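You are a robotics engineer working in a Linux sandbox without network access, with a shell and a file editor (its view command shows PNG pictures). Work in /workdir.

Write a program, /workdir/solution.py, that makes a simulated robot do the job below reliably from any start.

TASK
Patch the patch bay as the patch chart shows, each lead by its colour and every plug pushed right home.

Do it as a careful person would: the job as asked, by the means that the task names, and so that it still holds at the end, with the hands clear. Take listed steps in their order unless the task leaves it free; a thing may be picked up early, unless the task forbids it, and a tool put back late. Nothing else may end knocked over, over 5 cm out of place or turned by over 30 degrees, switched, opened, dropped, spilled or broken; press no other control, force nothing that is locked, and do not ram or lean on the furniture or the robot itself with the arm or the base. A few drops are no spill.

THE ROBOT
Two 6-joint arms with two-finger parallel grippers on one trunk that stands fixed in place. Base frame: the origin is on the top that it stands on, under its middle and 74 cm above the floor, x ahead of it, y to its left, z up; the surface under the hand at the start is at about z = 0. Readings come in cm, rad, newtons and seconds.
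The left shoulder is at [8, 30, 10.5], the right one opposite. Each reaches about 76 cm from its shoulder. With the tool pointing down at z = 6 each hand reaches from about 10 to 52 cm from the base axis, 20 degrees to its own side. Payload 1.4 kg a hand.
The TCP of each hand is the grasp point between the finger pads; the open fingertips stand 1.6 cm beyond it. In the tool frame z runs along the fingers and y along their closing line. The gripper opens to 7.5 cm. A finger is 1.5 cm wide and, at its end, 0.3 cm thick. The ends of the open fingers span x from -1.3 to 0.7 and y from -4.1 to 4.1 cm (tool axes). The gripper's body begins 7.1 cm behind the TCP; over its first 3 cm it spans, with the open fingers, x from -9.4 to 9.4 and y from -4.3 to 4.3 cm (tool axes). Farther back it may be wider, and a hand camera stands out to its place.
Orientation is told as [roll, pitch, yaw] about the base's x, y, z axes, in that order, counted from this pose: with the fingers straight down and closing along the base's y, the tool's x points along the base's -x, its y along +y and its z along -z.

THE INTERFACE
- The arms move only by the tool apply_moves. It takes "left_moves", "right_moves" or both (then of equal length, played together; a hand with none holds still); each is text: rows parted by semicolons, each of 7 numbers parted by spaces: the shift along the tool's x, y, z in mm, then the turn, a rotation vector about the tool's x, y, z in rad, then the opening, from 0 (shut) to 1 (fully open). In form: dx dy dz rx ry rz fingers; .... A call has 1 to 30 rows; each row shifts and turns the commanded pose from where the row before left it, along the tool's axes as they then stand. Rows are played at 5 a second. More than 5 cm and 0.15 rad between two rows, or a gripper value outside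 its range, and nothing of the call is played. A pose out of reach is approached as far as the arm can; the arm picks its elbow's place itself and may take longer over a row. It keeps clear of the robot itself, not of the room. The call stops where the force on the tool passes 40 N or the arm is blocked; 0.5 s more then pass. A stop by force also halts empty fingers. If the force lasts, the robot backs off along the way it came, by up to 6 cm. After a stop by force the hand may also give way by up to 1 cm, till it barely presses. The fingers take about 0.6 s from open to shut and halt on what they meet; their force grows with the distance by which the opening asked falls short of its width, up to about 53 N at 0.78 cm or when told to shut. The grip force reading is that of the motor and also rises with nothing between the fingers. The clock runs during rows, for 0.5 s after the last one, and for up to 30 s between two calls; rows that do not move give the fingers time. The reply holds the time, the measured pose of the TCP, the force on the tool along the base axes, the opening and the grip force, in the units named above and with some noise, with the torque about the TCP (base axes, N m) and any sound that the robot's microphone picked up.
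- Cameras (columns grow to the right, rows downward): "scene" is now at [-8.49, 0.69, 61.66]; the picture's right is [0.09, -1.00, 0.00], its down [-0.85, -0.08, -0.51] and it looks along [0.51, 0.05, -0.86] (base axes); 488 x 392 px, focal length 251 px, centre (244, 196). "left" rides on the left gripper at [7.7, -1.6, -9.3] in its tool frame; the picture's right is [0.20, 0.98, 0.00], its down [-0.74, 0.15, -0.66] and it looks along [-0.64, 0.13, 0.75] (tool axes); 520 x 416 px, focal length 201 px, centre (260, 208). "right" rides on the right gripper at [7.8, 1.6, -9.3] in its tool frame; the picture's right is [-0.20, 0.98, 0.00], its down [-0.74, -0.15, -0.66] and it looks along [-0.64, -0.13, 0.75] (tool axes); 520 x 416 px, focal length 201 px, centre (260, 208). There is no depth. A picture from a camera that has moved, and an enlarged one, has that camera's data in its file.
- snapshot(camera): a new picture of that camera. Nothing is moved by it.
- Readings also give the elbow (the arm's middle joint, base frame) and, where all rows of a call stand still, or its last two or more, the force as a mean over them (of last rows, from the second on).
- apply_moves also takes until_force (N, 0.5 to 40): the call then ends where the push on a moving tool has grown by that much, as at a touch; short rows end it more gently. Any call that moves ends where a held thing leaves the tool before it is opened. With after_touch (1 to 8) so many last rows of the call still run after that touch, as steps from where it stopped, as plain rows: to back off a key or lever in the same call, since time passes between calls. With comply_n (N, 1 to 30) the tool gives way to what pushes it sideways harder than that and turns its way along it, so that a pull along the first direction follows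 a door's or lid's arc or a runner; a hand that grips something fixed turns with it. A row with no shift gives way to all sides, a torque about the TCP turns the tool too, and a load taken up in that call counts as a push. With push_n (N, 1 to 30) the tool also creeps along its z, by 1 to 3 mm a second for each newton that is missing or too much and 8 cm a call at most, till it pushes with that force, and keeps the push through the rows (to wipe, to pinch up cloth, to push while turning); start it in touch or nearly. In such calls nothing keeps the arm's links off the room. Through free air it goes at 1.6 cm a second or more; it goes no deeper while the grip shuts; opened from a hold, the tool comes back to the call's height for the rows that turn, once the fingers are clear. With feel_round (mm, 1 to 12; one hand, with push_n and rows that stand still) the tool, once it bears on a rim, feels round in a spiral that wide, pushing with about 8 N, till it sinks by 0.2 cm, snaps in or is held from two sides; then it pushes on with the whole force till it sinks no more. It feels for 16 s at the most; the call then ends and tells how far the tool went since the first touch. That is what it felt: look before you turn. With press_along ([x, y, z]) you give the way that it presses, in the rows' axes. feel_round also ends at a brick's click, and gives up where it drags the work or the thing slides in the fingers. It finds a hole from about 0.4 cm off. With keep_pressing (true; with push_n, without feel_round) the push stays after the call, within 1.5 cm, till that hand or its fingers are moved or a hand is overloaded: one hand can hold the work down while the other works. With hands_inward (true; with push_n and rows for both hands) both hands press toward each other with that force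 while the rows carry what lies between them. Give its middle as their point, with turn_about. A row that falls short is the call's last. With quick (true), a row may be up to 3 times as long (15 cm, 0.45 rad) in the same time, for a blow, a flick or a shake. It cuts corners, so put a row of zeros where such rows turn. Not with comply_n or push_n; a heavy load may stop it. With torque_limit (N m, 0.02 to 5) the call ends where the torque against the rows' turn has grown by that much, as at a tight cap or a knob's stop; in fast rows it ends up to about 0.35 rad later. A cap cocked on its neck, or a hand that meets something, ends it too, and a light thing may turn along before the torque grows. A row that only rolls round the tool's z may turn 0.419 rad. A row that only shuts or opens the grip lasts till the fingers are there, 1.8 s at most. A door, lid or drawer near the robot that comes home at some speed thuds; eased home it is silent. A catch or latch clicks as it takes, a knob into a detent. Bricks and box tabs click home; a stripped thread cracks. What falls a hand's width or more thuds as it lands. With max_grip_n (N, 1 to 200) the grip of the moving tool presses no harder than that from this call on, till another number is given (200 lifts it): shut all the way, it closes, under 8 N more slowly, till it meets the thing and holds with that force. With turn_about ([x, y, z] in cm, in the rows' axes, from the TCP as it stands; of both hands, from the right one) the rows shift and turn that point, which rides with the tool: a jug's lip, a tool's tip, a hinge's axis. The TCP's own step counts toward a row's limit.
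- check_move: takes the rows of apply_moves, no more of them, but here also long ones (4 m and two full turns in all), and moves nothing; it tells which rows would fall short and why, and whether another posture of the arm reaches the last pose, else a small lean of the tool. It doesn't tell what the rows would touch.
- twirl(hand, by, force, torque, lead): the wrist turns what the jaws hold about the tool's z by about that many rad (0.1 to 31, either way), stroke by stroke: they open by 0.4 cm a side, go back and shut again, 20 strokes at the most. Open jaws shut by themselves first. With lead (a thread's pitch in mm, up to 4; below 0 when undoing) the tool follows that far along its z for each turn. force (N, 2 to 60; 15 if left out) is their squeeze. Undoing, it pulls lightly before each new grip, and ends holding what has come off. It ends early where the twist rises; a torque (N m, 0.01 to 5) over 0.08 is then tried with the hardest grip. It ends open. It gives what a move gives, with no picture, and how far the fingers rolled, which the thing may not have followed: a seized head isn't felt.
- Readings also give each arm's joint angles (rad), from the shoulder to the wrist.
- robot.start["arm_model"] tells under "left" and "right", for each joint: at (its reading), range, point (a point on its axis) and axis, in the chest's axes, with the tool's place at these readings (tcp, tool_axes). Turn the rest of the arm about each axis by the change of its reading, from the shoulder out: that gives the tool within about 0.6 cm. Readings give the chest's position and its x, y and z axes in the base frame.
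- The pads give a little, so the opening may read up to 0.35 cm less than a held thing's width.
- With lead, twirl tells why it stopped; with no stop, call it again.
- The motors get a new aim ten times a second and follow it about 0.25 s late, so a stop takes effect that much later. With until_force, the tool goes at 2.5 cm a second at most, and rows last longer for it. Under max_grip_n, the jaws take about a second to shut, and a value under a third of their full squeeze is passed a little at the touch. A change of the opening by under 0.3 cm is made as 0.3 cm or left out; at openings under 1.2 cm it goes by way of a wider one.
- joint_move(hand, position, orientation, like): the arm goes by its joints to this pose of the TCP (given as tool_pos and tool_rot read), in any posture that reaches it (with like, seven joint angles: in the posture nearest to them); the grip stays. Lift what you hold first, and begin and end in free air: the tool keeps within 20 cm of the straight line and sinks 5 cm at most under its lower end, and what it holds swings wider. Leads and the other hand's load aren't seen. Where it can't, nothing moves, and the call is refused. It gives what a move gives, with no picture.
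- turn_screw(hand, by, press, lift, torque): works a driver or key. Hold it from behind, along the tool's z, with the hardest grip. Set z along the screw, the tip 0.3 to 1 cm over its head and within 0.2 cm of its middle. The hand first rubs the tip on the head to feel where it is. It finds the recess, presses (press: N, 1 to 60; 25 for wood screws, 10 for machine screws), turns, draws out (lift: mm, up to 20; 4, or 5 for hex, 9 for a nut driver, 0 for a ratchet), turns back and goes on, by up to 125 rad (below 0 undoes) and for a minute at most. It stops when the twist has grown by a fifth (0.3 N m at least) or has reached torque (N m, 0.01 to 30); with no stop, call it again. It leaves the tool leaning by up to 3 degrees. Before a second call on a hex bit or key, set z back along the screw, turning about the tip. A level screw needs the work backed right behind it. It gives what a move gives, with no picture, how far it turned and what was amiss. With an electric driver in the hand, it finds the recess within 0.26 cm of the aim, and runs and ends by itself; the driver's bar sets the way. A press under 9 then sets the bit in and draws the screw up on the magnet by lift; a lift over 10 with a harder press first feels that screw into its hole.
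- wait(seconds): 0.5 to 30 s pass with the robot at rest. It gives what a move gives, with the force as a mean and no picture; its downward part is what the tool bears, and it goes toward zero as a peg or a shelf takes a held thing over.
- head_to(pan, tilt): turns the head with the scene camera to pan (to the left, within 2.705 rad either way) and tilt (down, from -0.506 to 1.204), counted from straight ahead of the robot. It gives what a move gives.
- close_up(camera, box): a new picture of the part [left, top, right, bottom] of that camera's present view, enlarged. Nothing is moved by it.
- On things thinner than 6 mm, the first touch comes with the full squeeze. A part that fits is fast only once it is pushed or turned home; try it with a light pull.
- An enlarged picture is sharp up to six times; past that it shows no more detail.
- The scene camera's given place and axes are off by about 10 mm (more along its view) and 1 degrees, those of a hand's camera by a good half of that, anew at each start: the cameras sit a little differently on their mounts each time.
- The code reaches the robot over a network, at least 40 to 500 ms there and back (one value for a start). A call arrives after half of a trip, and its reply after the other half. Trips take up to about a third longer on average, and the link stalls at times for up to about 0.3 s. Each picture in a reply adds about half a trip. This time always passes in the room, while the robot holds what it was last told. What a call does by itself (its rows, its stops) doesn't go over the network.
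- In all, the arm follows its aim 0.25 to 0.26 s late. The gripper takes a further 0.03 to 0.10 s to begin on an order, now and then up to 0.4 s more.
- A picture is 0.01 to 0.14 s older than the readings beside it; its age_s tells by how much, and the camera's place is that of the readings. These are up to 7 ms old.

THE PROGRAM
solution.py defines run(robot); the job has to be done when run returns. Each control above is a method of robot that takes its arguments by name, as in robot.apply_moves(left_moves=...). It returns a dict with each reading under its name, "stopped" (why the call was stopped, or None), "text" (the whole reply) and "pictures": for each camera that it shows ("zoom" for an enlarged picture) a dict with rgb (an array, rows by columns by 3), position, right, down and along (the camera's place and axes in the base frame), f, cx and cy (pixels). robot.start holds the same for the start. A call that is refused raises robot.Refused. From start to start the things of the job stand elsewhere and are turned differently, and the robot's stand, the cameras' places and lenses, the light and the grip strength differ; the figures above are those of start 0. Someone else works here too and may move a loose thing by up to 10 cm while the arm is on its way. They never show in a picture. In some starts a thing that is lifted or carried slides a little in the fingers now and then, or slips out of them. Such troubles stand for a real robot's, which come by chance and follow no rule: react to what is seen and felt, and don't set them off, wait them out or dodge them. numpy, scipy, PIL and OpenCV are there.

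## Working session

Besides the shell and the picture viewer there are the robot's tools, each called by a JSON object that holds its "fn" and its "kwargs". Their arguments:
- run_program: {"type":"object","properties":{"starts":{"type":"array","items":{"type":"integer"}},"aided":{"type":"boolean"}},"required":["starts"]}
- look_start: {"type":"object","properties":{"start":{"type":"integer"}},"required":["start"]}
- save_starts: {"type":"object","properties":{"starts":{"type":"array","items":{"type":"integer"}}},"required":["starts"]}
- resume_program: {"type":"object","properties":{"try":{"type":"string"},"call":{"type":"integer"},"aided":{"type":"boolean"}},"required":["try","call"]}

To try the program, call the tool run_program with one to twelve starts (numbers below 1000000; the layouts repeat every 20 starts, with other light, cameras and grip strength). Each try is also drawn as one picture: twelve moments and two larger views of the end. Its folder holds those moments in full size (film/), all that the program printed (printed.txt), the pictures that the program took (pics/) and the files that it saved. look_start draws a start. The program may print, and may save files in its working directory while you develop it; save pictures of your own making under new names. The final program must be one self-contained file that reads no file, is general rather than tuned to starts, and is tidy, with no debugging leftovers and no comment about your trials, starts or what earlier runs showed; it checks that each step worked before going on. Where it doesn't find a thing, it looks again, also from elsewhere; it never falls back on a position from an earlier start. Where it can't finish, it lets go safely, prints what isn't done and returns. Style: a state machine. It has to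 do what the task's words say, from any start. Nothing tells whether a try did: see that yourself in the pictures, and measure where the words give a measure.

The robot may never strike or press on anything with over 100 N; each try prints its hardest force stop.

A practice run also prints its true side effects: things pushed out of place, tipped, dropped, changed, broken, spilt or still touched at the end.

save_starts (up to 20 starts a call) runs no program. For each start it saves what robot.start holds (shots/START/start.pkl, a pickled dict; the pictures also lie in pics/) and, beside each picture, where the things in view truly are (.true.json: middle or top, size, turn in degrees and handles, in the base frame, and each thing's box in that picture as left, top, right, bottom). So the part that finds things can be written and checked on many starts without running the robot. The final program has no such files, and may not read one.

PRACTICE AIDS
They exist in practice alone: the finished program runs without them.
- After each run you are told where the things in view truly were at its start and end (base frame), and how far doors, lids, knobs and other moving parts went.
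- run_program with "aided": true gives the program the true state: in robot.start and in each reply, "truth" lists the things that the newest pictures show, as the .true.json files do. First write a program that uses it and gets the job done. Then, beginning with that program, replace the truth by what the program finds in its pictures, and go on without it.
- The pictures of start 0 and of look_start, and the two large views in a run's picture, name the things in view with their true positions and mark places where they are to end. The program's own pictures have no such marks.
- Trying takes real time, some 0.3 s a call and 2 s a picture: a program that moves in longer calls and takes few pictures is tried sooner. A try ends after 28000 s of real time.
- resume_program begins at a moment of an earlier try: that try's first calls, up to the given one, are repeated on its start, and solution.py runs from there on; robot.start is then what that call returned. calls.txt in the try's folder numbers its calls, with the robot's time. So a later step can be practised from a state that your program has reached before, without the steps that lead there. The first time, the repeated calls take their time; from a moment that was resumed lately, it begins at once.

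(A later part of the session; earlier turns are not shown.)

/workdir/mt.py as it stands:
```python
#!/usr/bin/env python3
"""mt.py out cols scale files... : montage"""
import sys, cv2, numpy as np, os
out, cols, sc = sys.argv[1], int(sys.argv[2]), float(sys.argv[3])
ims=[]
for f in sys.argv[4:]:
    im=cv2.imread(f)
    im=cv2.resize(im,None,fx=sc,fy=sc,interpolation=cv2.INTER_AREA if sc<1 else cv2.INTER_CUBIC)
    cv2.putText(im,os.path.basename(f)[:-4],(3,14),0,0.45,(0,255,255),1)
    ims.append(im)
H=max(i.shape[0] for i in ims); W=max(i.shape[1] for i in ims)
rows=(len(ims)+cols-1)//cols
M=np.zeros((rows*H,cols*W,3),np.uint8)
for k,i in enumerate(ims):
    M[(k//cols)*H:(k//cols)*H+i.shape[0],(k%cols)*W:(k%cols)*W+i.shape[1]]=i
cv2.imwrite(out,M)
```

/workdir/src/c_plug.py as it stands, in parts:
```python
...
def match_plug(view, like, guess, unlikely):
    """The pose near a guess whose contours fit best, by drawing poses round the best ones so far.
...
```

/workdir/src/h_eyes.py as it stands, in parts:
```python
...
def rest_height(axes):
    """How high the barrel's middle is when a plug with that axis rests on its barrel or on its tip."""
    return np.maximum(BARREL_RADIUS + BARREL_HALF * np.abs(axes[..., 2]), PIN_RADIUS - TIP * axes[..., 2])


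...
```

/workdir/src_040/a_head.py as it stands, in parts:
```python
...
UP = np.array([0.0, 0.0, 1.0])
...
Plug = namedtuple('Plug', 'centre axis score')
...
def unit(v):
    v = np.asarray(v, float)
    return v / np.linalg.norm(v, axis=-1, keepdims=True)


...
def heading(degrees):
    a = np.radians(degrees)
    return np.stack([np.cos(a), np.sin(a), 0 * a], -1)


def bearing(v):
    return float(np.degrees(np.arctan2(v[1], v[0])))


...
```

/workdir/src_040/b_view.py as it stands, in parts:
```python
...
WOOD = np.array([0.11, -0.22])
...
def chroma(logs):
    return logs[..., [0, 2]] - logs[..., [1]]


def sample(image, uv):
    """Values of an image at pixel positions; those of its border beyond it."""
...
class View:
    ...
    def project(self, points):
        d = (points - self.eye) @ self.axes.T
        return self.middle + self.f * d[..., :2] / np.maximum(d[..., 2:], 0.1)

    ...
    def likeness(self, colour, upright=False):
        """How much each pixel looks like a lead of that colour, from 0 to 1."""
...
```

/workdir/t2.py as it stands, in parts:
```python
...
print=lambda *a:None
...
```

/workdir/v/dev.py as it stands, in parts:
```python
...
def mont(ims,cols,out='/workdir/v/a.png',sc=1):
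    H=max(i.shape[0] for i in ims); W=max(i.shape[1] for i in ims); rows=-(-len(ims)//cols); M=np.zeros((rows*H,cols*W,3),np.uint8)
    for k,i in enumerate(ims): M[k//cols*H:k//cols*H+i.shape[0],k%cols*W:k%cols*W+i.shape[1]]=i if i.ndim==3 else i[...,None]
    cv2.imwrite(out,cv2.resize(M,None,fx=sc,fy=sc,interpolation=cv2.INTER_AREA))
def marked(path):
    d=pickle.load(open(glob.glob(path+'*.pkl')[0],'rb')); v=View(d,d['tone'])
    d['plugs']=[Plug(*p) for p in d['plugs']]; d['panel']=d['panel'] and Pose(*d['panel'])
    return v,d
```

View /workdir/v/a.png

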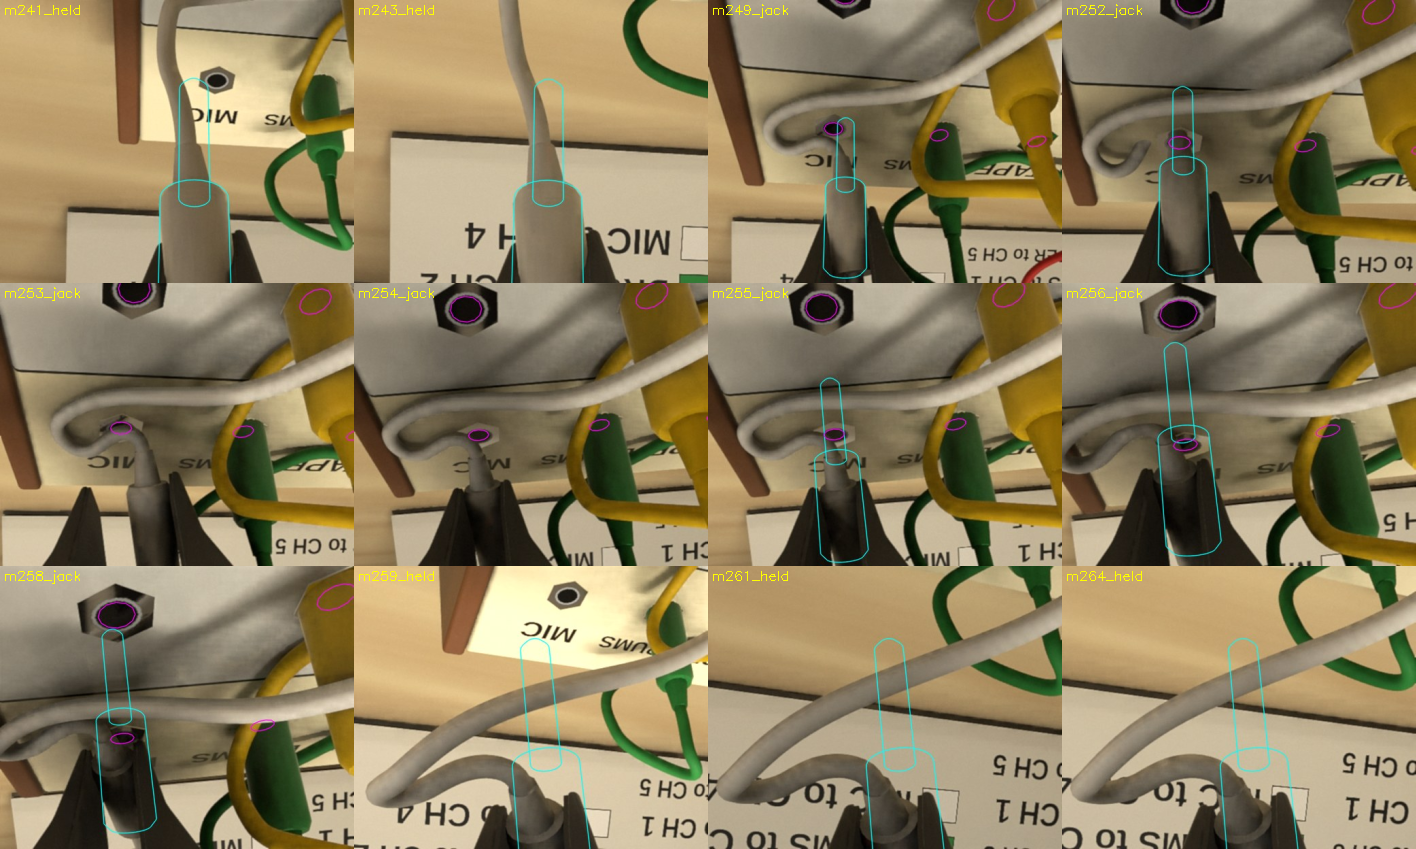

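```bash
cd /workdir; grep -nE "^=====|SETBACK|NOTE|^loose|^hover|^lying|^grasp|^held|pic [0-9]+ (hover|lying|held)" runs/041_start117/log.txt | awk -F: '$1>800 && $1<1280' | cut -c1-210
```

```text
801:grasp True -2.20 left [16.5  39.86  1.58] [-0.2   0.05 -0.98] 2.20 bias [0. 0. 0.]
803:  pic 159 hover
804:hover (((-1.90 -3.10 -0.00) 165 0.79) ((-0.60 0.90 -0.00) 165 0.67))
805:===== PICK white (0 4) 749.20
806:grasp True -2.20 left [16.5  39.86  1.58] [-0.2   0.05 -0.98] 2.20 bias [-0.63  0.88 -0.  ]
808:lying (0.90 0.89 0.89 0.89 0.89 0.89 0.89 0.89 0.89 0.89 0.89 0.89) ([19.47 40.27  0.72] [-0.96  0.29 -0.04])
809:  pic 160 lying
810:grasp True -2.00 left [16.5  39.99  1.54] [-0.16  0.05 -0.99] 2.20 bias [-0.85  1.44  0.  ]
814:===== OFFER white (0 4) 758.60
818:===== TAKE white (0 4) 768.20
857:NOTE stalled
860:SETBACK TAKE a move was cut short: out of reach
861:===== RECOVER white (0 4) 804.50
867:===== OFFER white (0 4) 814.40
870:===== TAKE white (0 4) 816.20
913:NOTE stalled
931:NOTE stalled
933:SETBACK TAKE the right hand doesn't get round the white plug
934:===== RECOVER white (0 4) 863.80
940:===== OFFER white (0 4) 874.50
943:===== TAKE white (0 4) 877.30
960:NOTE stalled
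978:NOTE stalled
1002:SETBACK TAKE the right hand doesn't get round the white plug
1003:===== RECOVER white (0 4) 922.20
1009:===== OFFER white (0 4) 931.50
1012:===== TAKE white (0 4) 934.10
1034:  pic 201 held
1035:held [ 0.25 -0.02  0.84] [25.62 -0.74] tip [ 2.24 -0.08  4.99] 0.32 (51 61 76 75 65 53 52 46)
1036:===== DRAW white (0 4) 959.60
1043:loose ((b (20.20 19.60 0.70) -165 0.88) (b (19.60 21.50 0.70) -158 0.88) (w (20.40 10.40 0.70) 75 0.72) (w (23.20 -10.70 0.70) 165 0.44))
1045:===== APPROACH white (0 4) 977.20
1046:SETBACK APPROACH the white plug lies where the left hand cannot take it
1047:===== RECOVER white (0 4) 977.20
1050:===== DRAW white (0 4) 985.20
1057:loose ((b (20.20 19.60 0.70) -165 0.88) (b (19.60 21.50 0.70) -158 0.87) (w (14.00 -2.60 0.70) 68 0.80))
1059:===== APPROACH white (0 4) 1002.10
1060:grasp True -1.50 left [15.5   1.33  1.58] [ 0.12 -0.16 -0.98] 2.20 bias [0. 0. 0.]
1062:  pic 206 hover
1063:hover (((-2.00 -2.80 -0.00) 68 0.68))
1064:lying (0.82 0.82 0.83 0.83 0.82 0.82 0.83 0.84 0.84 0.83 0.67 0.64) ([12.23 -4.18  1.52] [ 0.32  0.95 -0.07])
1065:  pic 207 lying
1066:===== PICK white (0 4) 1014.80
1067:grasp True 0.10 left [13.45 -0.06  1.61] [ 0.11 -0.22 -0.97] 2.20 bias [0. 0. 0.]
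1069:lying (0.92 0.92 0.92 0.92 0.92 0.92 0.92 0.92 0.92 0.92 0.92 0.91) ([11.87 -4.11  1.28] [ 0.32  0.94 -0.11])
1070:  pic 208 lying
1071:grasp True -0.60 left [13.46 -0.14  1.58] [ 0.13 -0.16 -0.98] 2.20 bias [-0.36  0.06  0.  ]
1075:===== AIM white (0 4) 1023.50
1080:  pic 209 held
1081:held [ 0.16 -0.04  1.01] [25.67 -0.67] tip [ 2.15 -0.09  5.15] 0.60 (57 69 76 72 62 56 47 44)
1088:  pic 211 held
1089:held unclear 0.70 0.76
1090:===== ENTER white (0 5) 1030.10
1091:NOTE forced B
1099:SETBACK ENTER the white plug has left the fingers
1100:===== RECOVER white (0 5) 1039.20
1106:===== OFFER white (0 5) 1047.50
1109:===== TAKE white (0 5) 1051.00
1131:  pic 217 held
1132:held [-0.14 -0.02  0.6 ] [25.22 -0.37] tip [ 1.82 -0.05  4.76] 0.94 (50 62 77 78 64 51 45 48)
1133:===== DRAW white (0 5) 1075.90
1140:loose ((b (20.20 19.60 0.70) -165 0.88) (b (19.60 21.50 0.70) -158 0.87) (w (16.40 -12.80 0.70) -53 0.43))
1142:===== APPROACH white (0 5) 1093.50
1143:SETBACK APPROACH the white plug lies where the left hand cannot take it
1144:===== RECOVER white (0 5) 1093.50
1147:===== DRAW white (0 5) 1101.20
1154:loose ((b (20.20 19.60 0.70) -165 0.88) (b (19.60 21.50 0.70) -158 0.88) (w (16.80 -0.70 0.70) 180 0.66) (w (23.10 -11.00 0.70) 165 0.40))
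1156:===== APPROACH white (0 5) 1121.80
1157:SETBACK APPROACH the white plug lies where the left hand cannot take it
1158:===== RECOVER white (0 5) 1121.80
1161:===== DRAW white (0 5) 1130.30
1168:loose ((b (20.20 19.60 0.70) -165 0.87) (b (19.60 21.50 0.70) -158 0.87) (w (24.80 -16.00 0.70) 38 0.44))
1170:===== APPROACH white (0 5) 1148.10
1171:SETBACK APPROACH the white plug lies where the left hand cannot take it
1172:===== RECOVER white (0 5) 1148.10
1175:===== DRAW white (0 5) 1155.70
1182:loose ((b (20.20 19.60 0.70) -165 0.88) (b (19.60 21.50 0.70) -158 0.88) (w (15.80 -0.70 0.70) -173 0.67))
1184:===== APPROACH white (0 5) 1175.30
1185:grasp True 0.10 left [11.84 -1.02  1.61] [-0.18 -0.2  -0.96] 2.20 bias [0. 0. 0.]
1187:  pic 226 hover
1188:hover (((-0.60 -1.40 -0.00) -173 0.58))
1189:===== PICK white (0 5) 1186.00
1190:grasp True 0.10 left [11.84 -1.02  1.61] [-0.18 -0.2  -0.96] 2.20 bias [-0.65 -1.44 -0.  ]
1192:lying (0.94 0.93 0.94 0.94 0.93 0.93 0.94 0.93 0.94 0.93 0.93 0.93) ([14.07 -1.47  1.61] [ 0.98  0.14 -0.15])
1193:  pic 227 lying
1194:SETBACK PICK the white plug lies where the left hand cannot take it
1195:===== RECOVER white (0 5) 1188.80
1201:===== DRAW white (0 5) 1199.10
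1208:loose ((b (20.20 19.60 0.70) -165 0.88) (b (19.60 21.50 0.70) -158 0.88) (w (24.50 -16.00 0.70) 38 0.47))
1210:===== APPROACH white (0 5) 1216.80
1211:SETBACK APPROACH the white plug lies where the left hand cannot take it
1212:===== RECOVER white (0 5) 1216.80
1222:===== SURVEY white (0 5) 1237.60
1227:loose ((b (20.20 19.60 0.70) -165 0.88) (b (19.60 21.50 0.70) -158 0.88) (w (14.50 -8.00 0.70) 90 0.71) (w (20.10 -4.20 0.70) 135 0.44))
1229:===== APPROACH white (0 5) 1237.60
1230:grasp True -2.80 left [14.48 -3.81  1.6 ] [ 0.  0. -1.] 2.20 bias [0. 0. 0.]
1232:  pic 233 hover
1233:hover (((-1.90 -1.50 -0.00) -90 0.68) ((3.20 3.20 -0.00) 158 0.63) ((4.70 -0.80 -0.00) 135 0.46) ((6.30 -2.40 -0.00) -45 0.40))
1234:===== PICK white (0 5) 1250.80
1235:grasp True -2.80 left [12.58 -5.35  1.6 ] [ 0.  0. -1.] 2.20 bias [0. 0. 0.]
1237:lying (0.74 0.74 0.74 0.76 0.74 0.77 0.74 0.77 0.77 0.74 0.77 0.76) ([12.74 -9.68  0.91] [-0.04  1.   -0.  ])
1238:  pic 234 lying
1239:grasp True -2.80 left [12.4  -5.36  1.59] [ 0. -0. -1.] 2.20 bias [ 0.17 -0.17  0.  ]
1243:===== OFFER white (0 5) 1260.00
1246:===== TAKE white (0 5) 1264.40
1264:  pic 238 held
1265:held [ 0.34 -0.1   0.77] [25.1  3.4] tip [2.28 0.17 4.92] 0.69 (58 68 70 69 66 54 54 47)
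1266:===== DRAW white (0 5) 1288.10
1273:loose ((b (19.60 21.50 0.70) -158 0.90) (b (20.20 19.60 0.70) -165 0.87) (w (18.90 11.20 0.70) 68 0.80) (w (22.20 -11.00 0.70) 165 0.52))
1275:===== APPROACH white (0 5) 1306.20
1276:SETBACK APPROACH the white plug lies where the left hand cannot take it
1277:===== RECOVER white (0 5) 1306.20
```

```bash
cd /workdir; rm -f v/a.png; cd runs/041_start117; ls m16[1-9]* m17* m18* m19* m20[01]* | grep jpg | tr '\n' ' '; python ../../mt.py ../../v/a.png 4 0.68 m160_lying.jpg m161_offer.jpg m163_offer.jpg m165_offer.jpg m172_offer.jpg m199_offer.jpg m201_held.jpg m209_held.jpg m217_held.jpg m233_hover.jpg m234_lying.jpg m235_offer.jpg m236_offer.jpg m237_offer.jpg m238_held.jpg m232_survey.jpg
```

```text
m161_offer.jpg m162_offer.jpg m163_offer.jpg m164_offer.jpg m165_offer.jpg m166_offer.jpg m167_offer.jpg m168_offer.jpg m169_offer.jpg m170_offer.jpg m171_offer.jpg m172_offer.jpg m173_offer.jpg m174_offer.jpg m175_offer.jpg m176_offer.jpg m177_offer.jpg m178_offer.jpg m179_offer.jpg m180_offer.jpg m181_offer.jpg m182_offer.jpg m183_offer.jpg m184_offer.jpg m185_offer.jpg m186_offer.jpg m187_offer.jpg m188_offer.jpg m189_offer.jpg m190_offer.jpg m191_offer.jpg m192_offer.jpg m193_offer.jpg m194_offer.jpg m195_offer.jpg m196_offer.jpg m197_offer.jpg m198_offer.jpg m199_offer.jpg m200_offer.jpg m201_held.jpg 
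```

View /workdir/v/a.png

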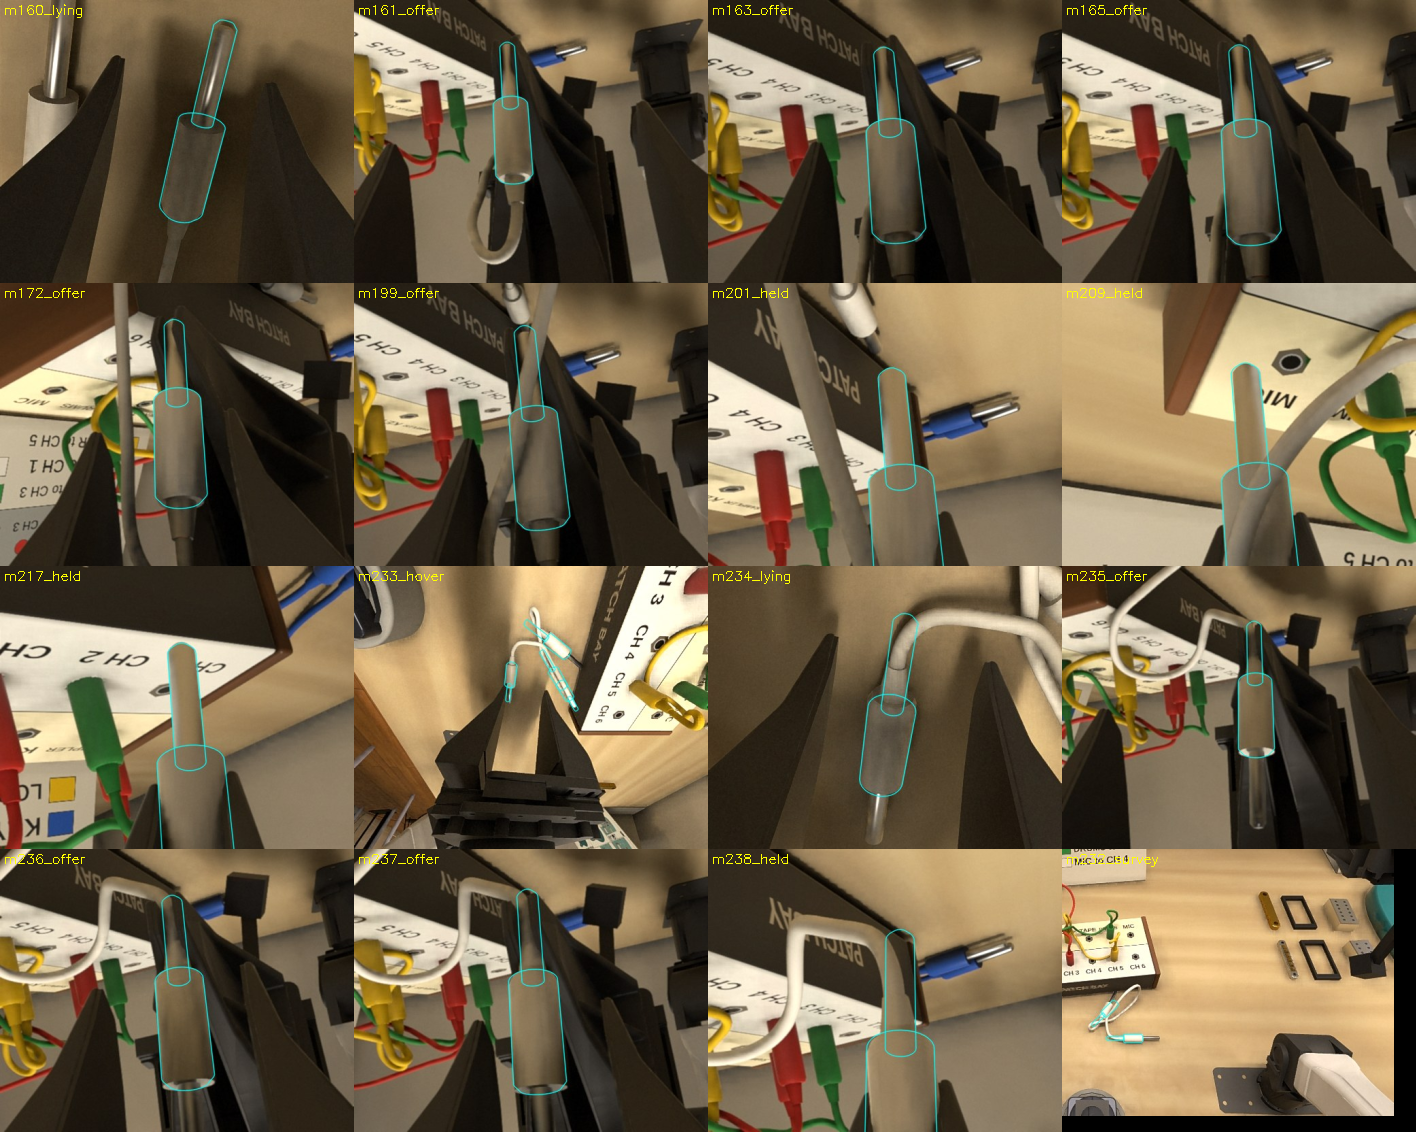

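```bash
cd /workdir; cat > v/t48.py <<'E'
exec(open('/workdir/v/dev.py').read())
def unlikely(centres, axes):
    return 0.02 * (centres[:, 2] - rest_height(axes)) ** 2 + 0.05 * np.abs(axes[:, 2]) + 0.2 * np.maximum(axes[:, 2], 0)
out=[]
for f in sorted(glob.glob('/workdir/runs/0[34][0-9]_*/m*_lying.pkl')):
    if int(f.split('/')[3][:3])<38: continue
    v,d=marked(f[:-4])
    if d['colour']!='white' or not d['plugs']: continue
    p=d['plugs'][0]; like=v.likeness('white')
    sc=[match_plug(v,like,Plug(p.centre,unit(-heading(bearing(p.axis))-s*UP),0),unlikely).score for s in (0,0.2)]
    print(f.split('/')[3][9:],f.split('/')[4][:4],'%.2f'%p.score,np.round(sc,2),'  <<<' if max(sc)>p.score-0.05 else '')
E
python v/t48.py
```

```text
64 m146 0.89 [0.8  0.79] 
64 m147 0.91 [0.78 0.78] 
64 m174 0.89 [0.75 0.73] 
72 m147 0.90 [0.76 0.76] 
72 m158 0.82 [0.56 0.56] 
72 m167 0.89 [0.77 0.77] 
81 m133 0.89 [0.8  0.81] 
81 m141 0.90 [0.77 0.77] 
84 m130 0.78 [0.73 0.75]   <<<
84 m139 0.82 [0.79 0.79]   <<<
84 m143 0.86 [0.72 0.72] 
85 m126 0.88 [0.75 0.76] 
85 m134 0.91 [0.82 0.82] 
86 m176 0.88 [0.74 0.74] 
106 m254 0.86 [0.78 0.77] 
106 m264 0.86 [0.73 0.74] 
107 m230 0.91 [0.79 0.79] 
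107 m244 0.92 [0.78 0.78] 
118 m221 0.78 [0.88 0.88]   <<<
118 m222 0.77 [0.74 0.7 ]   <<<
118 m227 0.91 [0.73 0.73] 
118 m236 0.85 [0.69 0.69] 
119 m298 0.93 [0.73 0.73] 
119 m306 0.89 [0.73 0.74] 
102 m313 0.86 [0.82 0.83]   <<<
102 m334 0.91 [0.69 0.69] 
102 m339 0.43 [0.53 0.41]   <<<
102 m340 0.48 [0.49 0.47]   <<<
102 m350 0.94 [0.85 0.85] 
102 m388 0.81 [0.78 0.78]   <<<
108 m209 0.88 [0.75 0.7 ] 
108 m217 0.87 [0.78 0.78] 
108 m231 0.82 [0.83 0.83]   <<<
108 m255 0.82 [0.75 0.75] 
117 m160 0.90 [0.81 0.81] 
117 m207 0.84 [0.72 0.72] 
117 m208 0.92 [0.78 0.78] 
117 m227 0.94 [0.64 0.64] 
117 m234 0.77 [0.81 0.81]   <<<
```

```bash
cd /workdir; rm -f v/a.png; cd runs; python ../mt.py ../v/a.png 4 0.68 039_start84/m130_lying.jpg 039_start84/m139_lying.jpg 040_start118/m221_lying.jpg 040_start118/m222_lying.jpg 041_start102/m313_lying.jpg 041_start102/m339_lying.jpg 041_start102/m340_lying.jpg 041_start102/m388_lying.jpg 041_start108/m231_lying.jpg 041_start117/m234_lying.jpg 041_start117/m227_lying.jpg 040_start119/m298_lying.jpg
```

```text
(no output)
```

View /workdir/v/a.png

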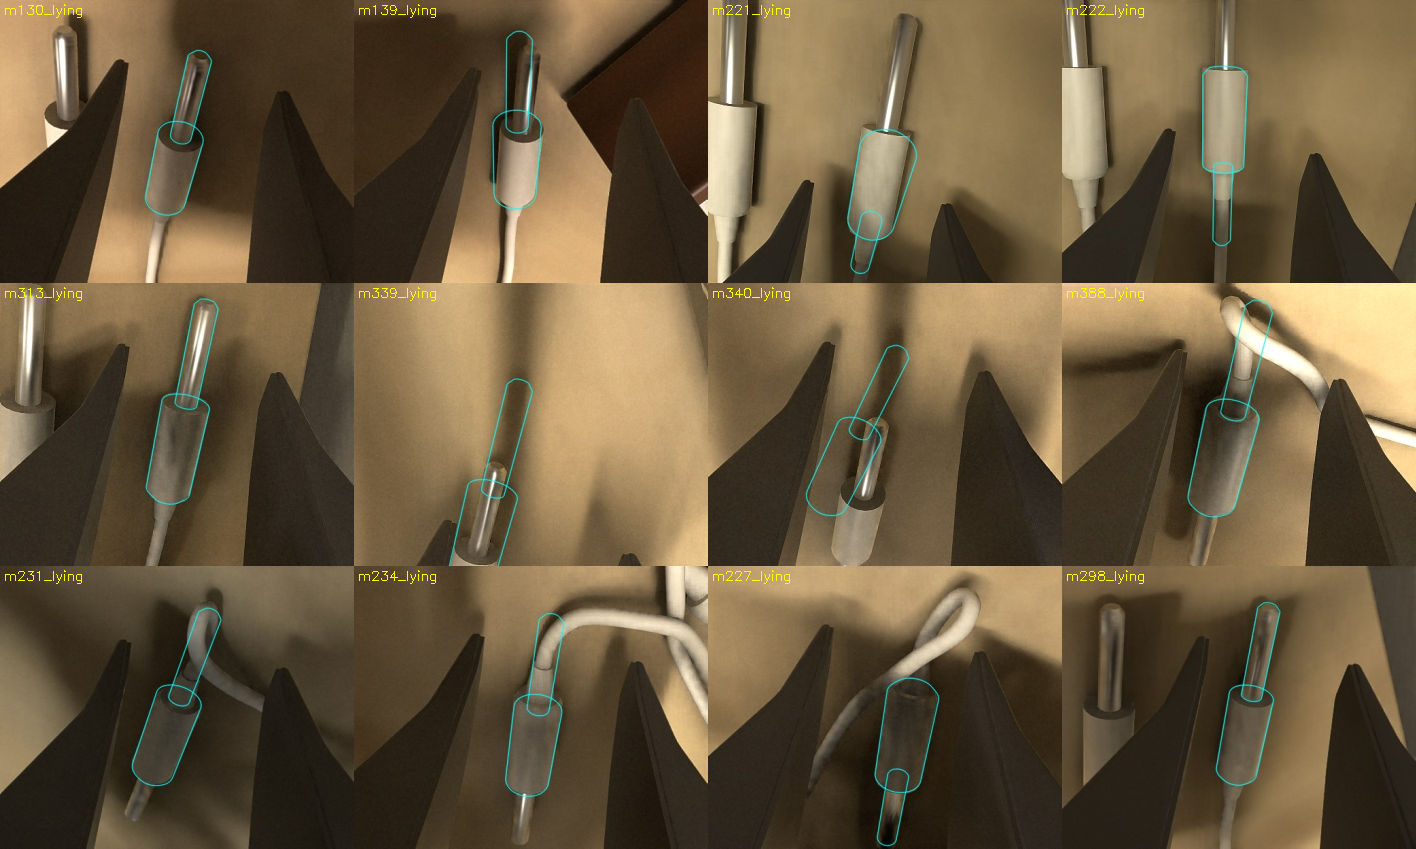

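```bash
cd /workdir; cat > v/t49.py <<'E'
exec(open('/workdir/v/dev.py').read())
S=[]
for f in sorted(glob.glob('/workdir/runs/0*/m*_lying.pkl')):
    v,d=marked(f[:-4])
    if d.get('colour')!='white' or not d['plugs'] or d['plugs'][0].score<0.7: continue
    S.append((f,v,d))
print(len(S))
ims=[]
for f,v,d in S:
    p=d['plugs'][0]
    a=unit(np.cross(p.axis,p.centre-v.eye))
    t,s=np.mgrid[5.4:-5.4:-0.05,-0.9:0.9:0.05]
    im=sample(v.rgb,v.project(p.centre+t[...,None]*p.axis+s[...,None]*a))
    im=np.clip(im*150/im[85:130,10:26].mean(),0,255)[:,:,::-1].astype(np.uint8).copy()
    im=cv2.copyMakeBorder(im,22,0,0,4,0); cv2.putText(im,f.split('/')[3][9:],(0,9),0,0.35,(0,255,255),1); cv2.putText(im,f.split('/')[4][1:4],(0,19),0,0.35,(0,255,255),1)
    ims.append(im)
mont(ims,24,sc=1.5)
E
rm -f v/a.png; python v/t49.py
```

```text
55
```

View /workdir/v/a.png

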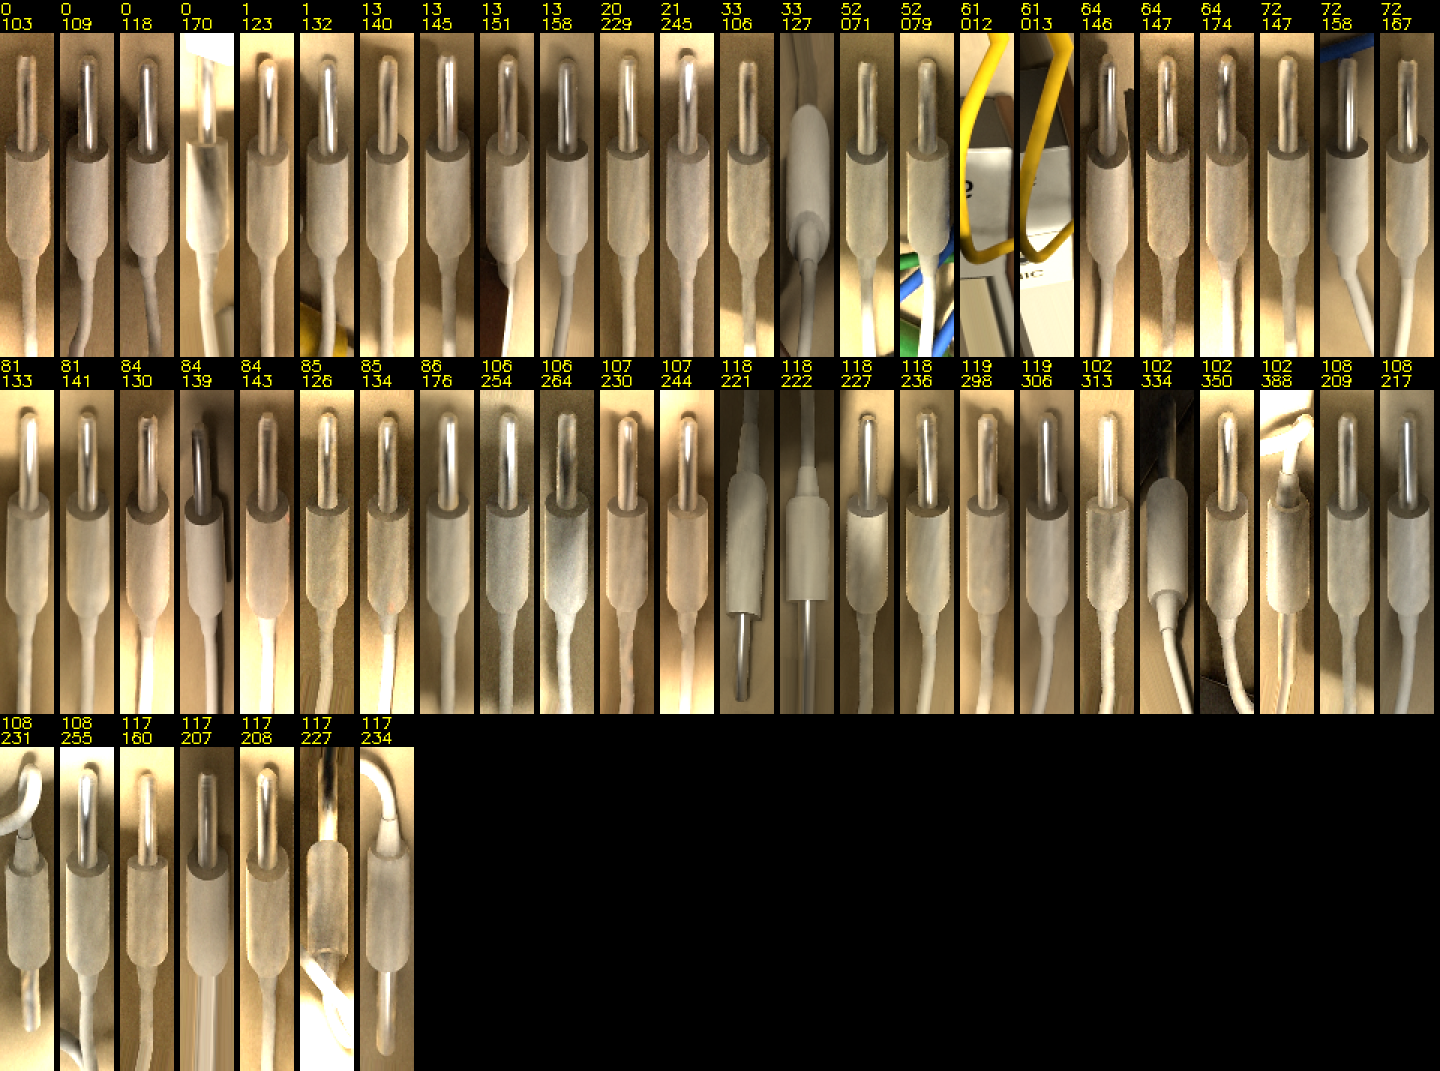

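```bash
cd /workdir; cat > v/t50.py <<'E'
exec(open('/workdir/v/dev.py').read())
REV={('118','221'),('118','222'),('102','388'),('108','231'),('117','234')}
def strip(v,p,sg,ts,w):
    a=unit(np.cross(p.axis,p.centre-v.eye))
    t,s=np.meshgrid(ts,np.linspace(-w,w,9),indexing='ij')
    return sample(v.logs,v.project(p.centre+sg*t[...,None]*p.axis+s[...,None]*a))
def feats(v,p,sg):
    L=strip(v,p,sg,np.linspace(2.0,3.0,11),0.2); g=L.mean(axis=2)
    x=np.linspace(-1,1,9); r=g-g.mean(axis=1,keepdims=True); r=r-np.outer(r@x/(x@x),x)
    L2=strip(v,p,sg,np.linspace(2.0,4.2,20),0.16); g2=L2.mean(axis=2); r2=g2-g2.mean(axis=1,keepdims=True); r2=r2-np.outer(r2@x/(x@x),x)
    B=strip(v,p,sg,np.linspace(-1,1,11),0.3)
    return np.median(r.std(axis=1)), np.median(r2.std(axis=1)), (chroma(L).mean(axis=(0,1))-chroma(B).mean(axis=(0,1)))@unit(WOOD), chroma(L2).reshape(-1,2).std(axis=0).sum()
for f in sorted(glob.glob('/workdir/runs/0*/m*_lying.pkl')):
    v,d=marked(f[:-4])
    if d.get('colour')!='white' or not d['plugs'] or d['plugs'][0].score<0.7: continue
    k=(f.split('/')[3][9:],f.split('/')[4][1:4]); p=d['plugs'][0]
    sg=-1 if k in REV else 1
    a,b=np.array(feats(v,p,sg)),np.array(feats(v,p,-sg))
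    print(k,'REV' if sg<0 else '   ',(100*a).round(),(100*b).round(),'<<<' if a[0]<1.3*b[0] else '')
E
python v/t50.py
```

```text
('0', '103')     [19. 19.  0.  5.] [2. 2. 0. 4.] 
('0', '109')     [37. 48.  1.  7.] [4. 8. 1. 4.] 
('0', '118')     [36. 42. -2.  7.] [ 7.  5.  2. 11.] 
('0', '170')     [33. 15. -1.  7.] [ 2.  2. -2.  5.] 
('1', '123')     [25. 27.  2. 10.] [ 3.  3. -1.  2.] 
('1', '132')     [32. 35. -3. 10.] [ 5.  6. -1.  5.] 
('13', '140')     [21. 22.  0.  3.] [ 3.  5. -2.  2.] 
('13', '145')     [18. 23.  0.  9.] [2. 2. 6. 3.] 
('13', '151')     [15. 18.  5.  6.] [ 8. 24.  2. 24.] 
('13', '158')     [27. 31. -2.  9.] [6. 7. 1. 5.] 
('20', '229')     [26. 24. -2.  7.] [ 4.  5. -0.  4.] 
('21', '245')     [20. 26.  2. 10.] [3. 5. 2. 3.] 
('33', '106')     [20. 23. -1.  6.] [2. 2. 0. 3.] 
('33', '127')     [ 1.  1.  3. 13.] [12.  7.  5.  4.] <<<
('52', '071')     [18. 16.  1.  5.] [4. 2. 0. 4.] 
('52', '079')     [16. 11. -1.  4.] [ 5.  8. -8.  6.] 
('61', '012')     [ 1.  2. 16. 65.] [ 9.  8. 35. 51.] <<<
('61', '013')     [ 17.  15. 115.  60.] [ 2.  0. 21. 35.] 
('64', '146')     [15. 28. -1. 10.] [2. 6. 0. 3.] 
('64', '147')     [28. 24. -3. 12.] [3. 3. 2. 4.] 
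('64', '174')     [22. 20.  3.  9.] [ 3.  6. -2.  3.] 
('72', '147')     [24. 20.  1.  5.] [3. 2. 0. 4.] 
('72', '158')     [43. 35. -2. 11.] [ 4.  2.  1. 14.] 
('72', '167')     [30. 25.  2.  7.] [3. 6. 0. 4.] 
('81', '133')     [17. 26.  0. 10.] [ 5. 13.  1.  6.] 
('81', '141')     [23. 24.  0.  7.] [ 2.  3. -2.  4.] 
('84', '130')     [18. 25. -2.  9.] [ 2.  6. -3.  3.] 
('84', '139')     [23. 19. 21. 17.] [ 7. 10. -1. 11.] 
('84', '143')     [27. 22.  3.  6.] [ 5.  6. -6.  2.] 
('85', '126')     [24. 22.  0.  8.] [ 6.  5. -1.  4.] 
('85', '134')     [26. 23.  1.  8.] [ 6.  8. -7.  4.] 
('86', '176')     [25. 23. -2.  9.] [3. 3. 0. 2.] 
('106', '254')     [29. 27. -2.  9.] [2. 4. 2. 3.] 
('106', '264')     [25. 10. 13.  7.] [10. 13. -0. 10.] 
('107', '230')     [20. 16.  0.  7.] [2. 5. 0. 5.] 
('107', '244')     [27. 28.  1. 10.] [3. 2. 0. 3.] 
('118', '221') REV [28. 19.  8. 13.] [1. 1. 1. 4.] 
('118', '222') REV [24.  8.  2.  7.] [5. 4. 0. 3.] 
('118', '227')     [36. 47. -2. 11.] [4. 3. 6. 4.] 
('118', '236')     [33. 34.  1.  7.] [1. 3. 3. 6.] 
('119', '298')     [12. 12.  2.  6.] [4. 4. 1. 2.] 
('119', '306')     [31. 35.  2.  9.] [5. 6. 1. 4.] 
('102', '313')     [26. 30. -4.  8.] [ 7.  7. -4.  3.] 
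('102', '334')     [ 9.  7.  6. 12.] [ 9. 12. -1. 14.] <<<
('102', '350')     [24. 24.  2.  9.] [ 6.  7. -6. 11.] 
('102', '388') REV [10.  7.  3.  5.] [ 7.  6. -1.  9.] 
('108', '209')     [20. 22. -1.  4.] [3. 2. 2. 2.] 
('108', '217')     [30. 39. -0.  9.] [4. 5. 2. 3.] 
('108', '231') REV [ 9.  7.  4. 11.] [ 8. 11.  2.  9.] <<<
('108', '255')     [29. 28. -2. 12.] [ 1.  1. -4.  4.] 
('117', '160')     [32. 21. -5.  7.] [4. 3. 2. 3.] 
('117', '207')     [19. 17.  3.  9.] [ 1.  1. -3.  1.] 
('117', '208')     [36. 30.  2. 12.] [ 2.  2. -4.  3.] 
('117', '227')     [ 7.  7.  1. 10.] [15.  9. -6. 11.] <<<
('117', '234') REV [32. 18. -3.  8.] [ 2.  7. -2.  6.] 
```

```bash
cd /workdir; sed -n 1236,1247p runs/041_start117/log.txt | cut -c1-170; echo; grep -n -A14 "pic 388 lying" runs/041_start102/log.txt | cut -c1-170; echo;  grep -n -A22 "pic 231 lying" runs/041_start108/log.txt | cut -c1-170; echo; for d in runs/039* runs/04*; do [ -f $d/log.txt ] && awk '/^=====/{if(s=="PICK" && ($2=="AIM"||$2=="OFFER")) printf "%s ", g; s=$2} /  mv /{for(i=1;i<=NF;i++) if($i=="gap") g=$(i+1)}' $d/log.txt; echo; done
```

```text
  mv 1253.9 l [12.75 -5.44  4.03] lag [-0.24  0.09  0.28] F [ 1 -6  2] gap 3.52
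lying (0.74 0.74 0.74 0.76 0.74 0.77 0.74 0.77 0.77 0.74 0.77 0.76) ([12.74 -9.68  0.91] [-0.04  1.   -0.  ])
  pic 234 lying
grasp True -2.80 left [12.4  -5.36  1.59] [ 0. -0. -1.] 2.20 bias [ 0.17 -0.17  0.  ]
  mv 1257.1 l [12.52 -5.59  2.01] lag [-0.    0.3  -1.39] F [ 0 -3  6] gap 2.20
  mv 1258.8 l [12.1  -5.57  1.99] lag [ 0.42  0.28 -1.37] F [ 1 -4  8] gap 0.50
  mv 1260.0 l [12.04 -5.53  4.62] lag [ 0.09 -0.2   0.75] F [ 0  0 -4] gap 0.50
===== OFFER white (0 5) 1260.00
meeting [ 16. -12.  12.] 85
  mv 1264.4 l [ 15.79 -12.02  11.77] lag [ 0.18  0.2  -0.54] F [-1  0  3] gap 0.50
===== TAKE white (0 5) 1264.40
  mv 1270.2 r [ 17.1  -18.82  13.04] lag [ 0.12  0.04 -0.06] F [ 2 -1  3] gap 7.50

1946:  pic 388 lying
1947-grasp True -2.40 left [ 21.58 -18.87   1.56] [ 0.11 -0.14 -0.98] 2.20 bias [0.83 0.46 0.  ]
1948-  mv 2092.1 l [ 22.18 -19.     3.24] lag [ 0.19  0.79 -2.87] F [-1 -4  9] gap 2.20 stops so far: 1, the hardest at 40 N
1949-  mv 2098.0 l [ 22.44 -18.94   3.35] lag [-0.07  0.73 -2.98] F [ 0 -1  9] gap 0.53 stops so far: 1, the hardest at 40 N
1950-  mv 2099.6 l [ 22.43 -19.32   6.43] lag [-0.11  0.36  0.47] F [ 1 -6  0] gap 0.19 stops so far: 1, the hardest at 40 N
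1951-SETBACK PICK the left hand hasn't got the white plug: its fingers are 0.19 cm apart
1952-===== RECOVER white (0 5) 2099.60

1203:  pic 231 lying
1204-grasp True -2.50 left [19.58 -2.11  1.56] [-0.18 -0.16 -0.97] 2.20 bias [-2.04 -0.56  0.  ]
1205-  mv 1269.0 l [17.48 -2.58  2.17] lag [-0.02  0.17 -1.57] F [0 1 7] gap 2.18
1206-  mv 1270.3 l [17.96 -3.09  2.2 ] lag [-0.5   0.68 -1.6 ] F [0 1 8] gap 0.35
1207-  mv 1271.6 l [18.11 -3.05  5.1 ] lag [ 0.13 -0.11  0.47] F [ 0 -3 -2] gap 0.31
1208-===== AIM white (0 5) 1271.60
1209-wait [30.21 13.9  15.  ] [ 0.21 -0.37 -0.91]
1210-  mv 1275.8 l [31.92 10.4  16.93] lag [-1.47  3.32 -1.25] F [ 2 -8  0] gap 0.31
1211-  mv 1275.8 r [35.25 -6.45 18.88] lag [ 0.57 -3.76 -0.87] F [-5  7 -3] gap 1.25
1212-follow 0.82 stayed
1213-  pic 232 held
1214-held [ 0.21 -0.03  0.87] [22.61 -0.06] tip [ 1.98 -0.03  5.12] 0.62 (70 82 86 79 62 52 46 37)
1215-search 3 12.70 18.50 9.90 [0.71 0.08 0.82] [ 1.6  -2.32 -0.49]
1216-  pic 233 panel
1217-wait [30.07 13.45 15.  ] [ 0.21 -0.37 -0.91]
1218-  mv 1279.8 l [30.97 12.85 15.55] lag [-1.11  0.97 -1.23] F [ 4 -7  2] gap 0.31
1219-  mv 1279.8 r [40.24 -6.76 18.12] lag [ 1.97 -0.85  0.37] F [-9  5 -5] gap 1.25
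1220-follow 0.71 stayed
1221-  pic 234 held
1222-held unclear 0.57 0.86
1223-===== ENTER white (0 5) 1279.80
1224-follow 0.73 stayed
1225-  pic 235 jack

0.48 0.51 0.51 0.51 0.51 0.51 0.51 0.51 0.51 0.51 
0.49 0.49 0.49 0.49 0.49 0.49 0.49 0.38 0.49 0.49 0.49 
0.49 0.49 0.49 0.49 0.49 0.49 0.49 0.49 0.49 
0.49 0.49 0.49 0.49 0.49 0.49 0.49 
0.50 0.48 0.50 0.50 0.50 0.50 0.50 0.50 0.50 0.50 0.50 0.50 
0.47 0.47 0.50 0.50 0.50 0.50 0.50 0.50 0.50 0.50 
0.48 0.50 0.50 0.50 0.50 0.48 0.50 0.50 0.50 0.50 
0.50 0.48 0.50 0.48 0.50 0.50 0.50 0.50 0.50 0.50 
0.50 0.50 0.50 0.50 0.50 0.50 0.50 0.50 0.50 0.50 0.50 0.50 0.47 0.50 
0.51 0.51 0.51 0.51 0.51 0.51 0.51 0.51 0.51 0.51 0.51 0.31 0.51 0.51 0.47 0.47 
0.48 0.51 0.48 0.51 0.48 0.51 0.51 0.48 
0.50 0.50 0.50 0.50 0.48 0.48 0.50 0.50 0.50 0.50 0.50 0.50 0.50 
```

```bash
cd /workdir; for s in 102 108 112 117; do grep -n -A9 "NOTE forced [BC]" runs/041_start$s/log.txt | grep -E "forced|pic|SETBACK" | cut -c1-110 | sed "s/^/$s /"; done
```

```text
102 958:NOTE forced C
102 963-  pic 190 jack
102 966-SETBACK ENTER the green plug has left the fingers
102 1270:NOTE forced B
102 1275-  pic 252 jack
102 1279-  pic 253 held
102 1846:NOTE forced C2
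102 1851-  pic 369 jack
102 1854-SETBACK ENTER the white plug has left the fingers
108 839:NOTE forced C
108 844-  pic 162 jack
108 847-SETBACK ENTER the green plug has left the fingers
108 1130:NOTE forced B
108 1135-  pic 221 jack
108 1138-SETBACK ENTER the white plug has left the fingers
108 1833:NOTE forced C2
108 1838-  pic 351 jack
108 1841-SETBACK ENTER the red plug has left the fingers
112 684:NOTE forced C
112 689-  pic 133 jack
112 692-SETBACK ENTER the green plug has left the fingers
117 747:NOTE forced C
117 752-  pic 147 jack
117 756-  pic 148 held
117 1091:NOTE forced B
117 1096-  pic 212 jack
117 1099-SETBACK ENTER the white plug has left the fingers
```

```bash
cd /workdir; rm -f v/a.png; cd runs; python ../mt.py ../v/a.png 4 0.68 041_start102/m190_jack.jpg 041_start102/m252_jack.jpg 041_start102/m369_jack.jpg 041_start108/m162_jack.jpg 041_start108/m221_jack.jpg 041_start108/m351_jack.jpg 041_start112/m133_jack.jpg 041_start117/m147_jack.jpg 041_start117/m212_jack.jpg 041_start112/m134_bay.jpg; sed -n 684,740p 041_start112/log.txt | cut -c1-150
```

```text
NOTE forced C
  mv 620.0 l [37.42 -2.68 18.15] lag [ 0.11  0.1  -0.49] F [-3  3 -4] gap 3.46 stops so far: 2, the hardest at 40 N
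  mv 621.6 l [37.43 -2.68 18.15] lag [ 0.1   0.1  -0.49] F [-4  3 -3] gap 3.46 stops so far: 2, the hardest at 40 N
  mv 622.8 l [37.42 -2.67 18.15] lag [ 0.11  0.09 -0.49] F [-4  6 -4] gap 0.00 stops so far: 2, the hardest at 40 N
follow 0.00 hidden 0.00 0.00
  pic 133 jack
jack True 3.70 0.24 tip [ 0.02 -0.03  7.05] root [ 0.03 -0.03 10.05] skew [ 0.13 -0.69 -0.  ]
  mv 625.3 l [37.28 -2.74 13.45] lag [0.06 0.15 0.15] F [ 3 -4  2] gap 0.00 stops so far: 2, the hardest at 40 N
SETBACK ENTER the green plug has left the fingers
===== RECOVER green (0 4) 625.30
  mv 626.1 r [ 25.88 -29.91  31.96] lag [0. 0. 0.] F [0 0 0] gap 2.50 stops so far: 2, the hardest at 40 N
  mv 626.9 l [37.26 -2.81 13.42] lag [0.02 0.07 0.03] F [ 2 -1  1] gap 0.00 stops so far: 2, the hardest at 40 N
  mv 628.1 l [37.29 -2.79 13.42] lag [-0.01  0.05  0.03] F [0 0 0] gap 2.50 stops so far: 2, the hardest at 40 N
  mv 629.5 l [34.45 -2.   17.43] lag [-0.15  0.15  0.81] F [ 1  2 -3] gap 2.50 stops so far: 2, the hardest at 40 N
  mv 634.0 l [25.63 29.95 32.15] lag [ 0.24  0.04 -0.13] F [ 0 -1  0] gap 2.50 stops so far: 2, the hardest at 40 N
===== SURVEY green (0 4) 634.00
scene bay [33.87  2.04  5.82] 4.80 14.80
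  pic 134 bay
  pic 135 survey
  pic 136 survey
loose ((b (17.50 30.30 0.70) -142 0.86) (b (20.40 26.80 0.70) -142 0.76) (w (21.10 40.20 0.70) 165 0.77) (w (19.30 36.30 0.70) 165 0.74))
catches {}
===== REVISIT green (1 1) 634.00
  mv 644.4 l [23.76  7.85 18.08] lag [ 0.2  -0.46  0.04] F [ 0  4 -3] gap 3.49 stops so far: 2, the hardest at 40 N
search 3 8.20 14.20 6.50 [ 1.5   1.42 -0.19] [ 0.27 -0.18  2.85]
  pic 137 panel
  mv 647.1 l [31.96  9.15 17.89] lag [ 0.27 -0.43 -0.07] F [-3  2 -2] gap 3.49 stops so far: 2, the hardest at 40 N
  pic 138 jack
jack True 6.60 0.32 skew [-0.24 -0.22 -0.  ]
  mv 649.8 l [31.91  8.76 12.33] lag [-0.19 -0.15 -0.67] F [1 0 1] gap 3.49 stops so far: 2, the hardest at 40 N
  pic 139 jack
jack True 7.10 0.20 skew [-0.28 -0.05 -0.  ]
  mv 651.9 l [31.8   8.61  9.92] lag [-0.22 -0.   -0.69] F [1 0 2] gap 3.49 stops so far: 2, the hardest at 40 N
  pic 140 jack
jack True 5.80 0.01 skew [-0.3  -0.02 -0.  ]
  mv 653.7 l [31.77  8.49  8.34] lag [-0.22  0.16 -0.72] F [1 1 2] gap 3.49 stops so far: 2, the hardest at 40 N
  mv 654.9 l [31.79  8.51  8.36] lag [-0.18  0.07 -0.65] F [0 0 3] gap 1.25 stops so far: 2, the hardest at 40 N
  pic 141 jack
jack True 4.90 0.02 skew [-0.43  0.04 -0.  ]
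follow 0.15 0.77 0.65 [ 0.16 -0.07  0.1 ] MOVED
  pic 142 jack
jack True 4.90 0.01 tip [-0.11 -0.08 -2.97] root [-0.09 -0.07  0.03] skew [-0.43  0.06 -0.  ]
===== PULL green (1 1) 654.90
  mv 657.4 l [31.85  8.58  8.4 ] lag [-0.06 -0.07 -0.04] F [ 0  1 -4] gap 1.25 stops so far: 2, the hardest at 40 N
  mv 660.0 l [31.82  8.46 14.17] lag [-0.03 -0.03  0.45] F [ 1  2 -3] gap 1.25 heard: pop stops so far: 2, the hardest at 40 N
  mv 660.8 l [31.81  8.45 14.15] lag [0.01 0.01 0.02] F [1 0 0] gap 1.25 stops so far: 2, the hardest at 40 N
===== DRAW green (1 1) 660.80
  mv 662.8 l [31.69  8.73 23.1 ] lag [ 0.2  -0.36  1.72] F [ -2   6 -13] gap 1.25 stops so far: 2, the hardest at 40 N
draw [ 17.83 -15.52  33.52] -70 [18.   12.35  7.74] -90 [ 0.   -0.71 -0.71] likely [18.  -6.   0.7] False
  mv 669.7 l [ 16.54 -12.3   24.63] lag [ 1.29 -3.22  8.89] F [ -1   4 -18] gap 1.25 stops so far: 2, the hardest at 40 N
  mv 672.1 l [ 16.53 -12.31  24.64] lag [ 1.3  -3.21  8.88] F [ -2   4 -18] gap 1.25 stops so far: 2, the hardest at 40 N
  mv 678.7 l [20.62 -1.48 12.36] lag [-2.89 12.65 -4.74] F [  0 -14  -2] gap 1.25 stops so far: 2, the hardest at 40 N
  mv 679.8 l [20.64 -0.38 12.32] lag [-2.92 12.93 -4.71] F [  1 -15  -1] gap 1.25 stops so far: 2, the hardest at 40 N
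  pic 143 survey
  pic 144 survey
loose ((b (17.50 30.30 0.70) -142 0.83) (b (20.40 26.80 0.70) -142 0.60) (w (27.80 23.90 0.70) -45 0.42) (w (23.30 -14.80 0.70) -165 0.42))
drawn [0. 0. 0.] 0 [18. -0.  0.]
```

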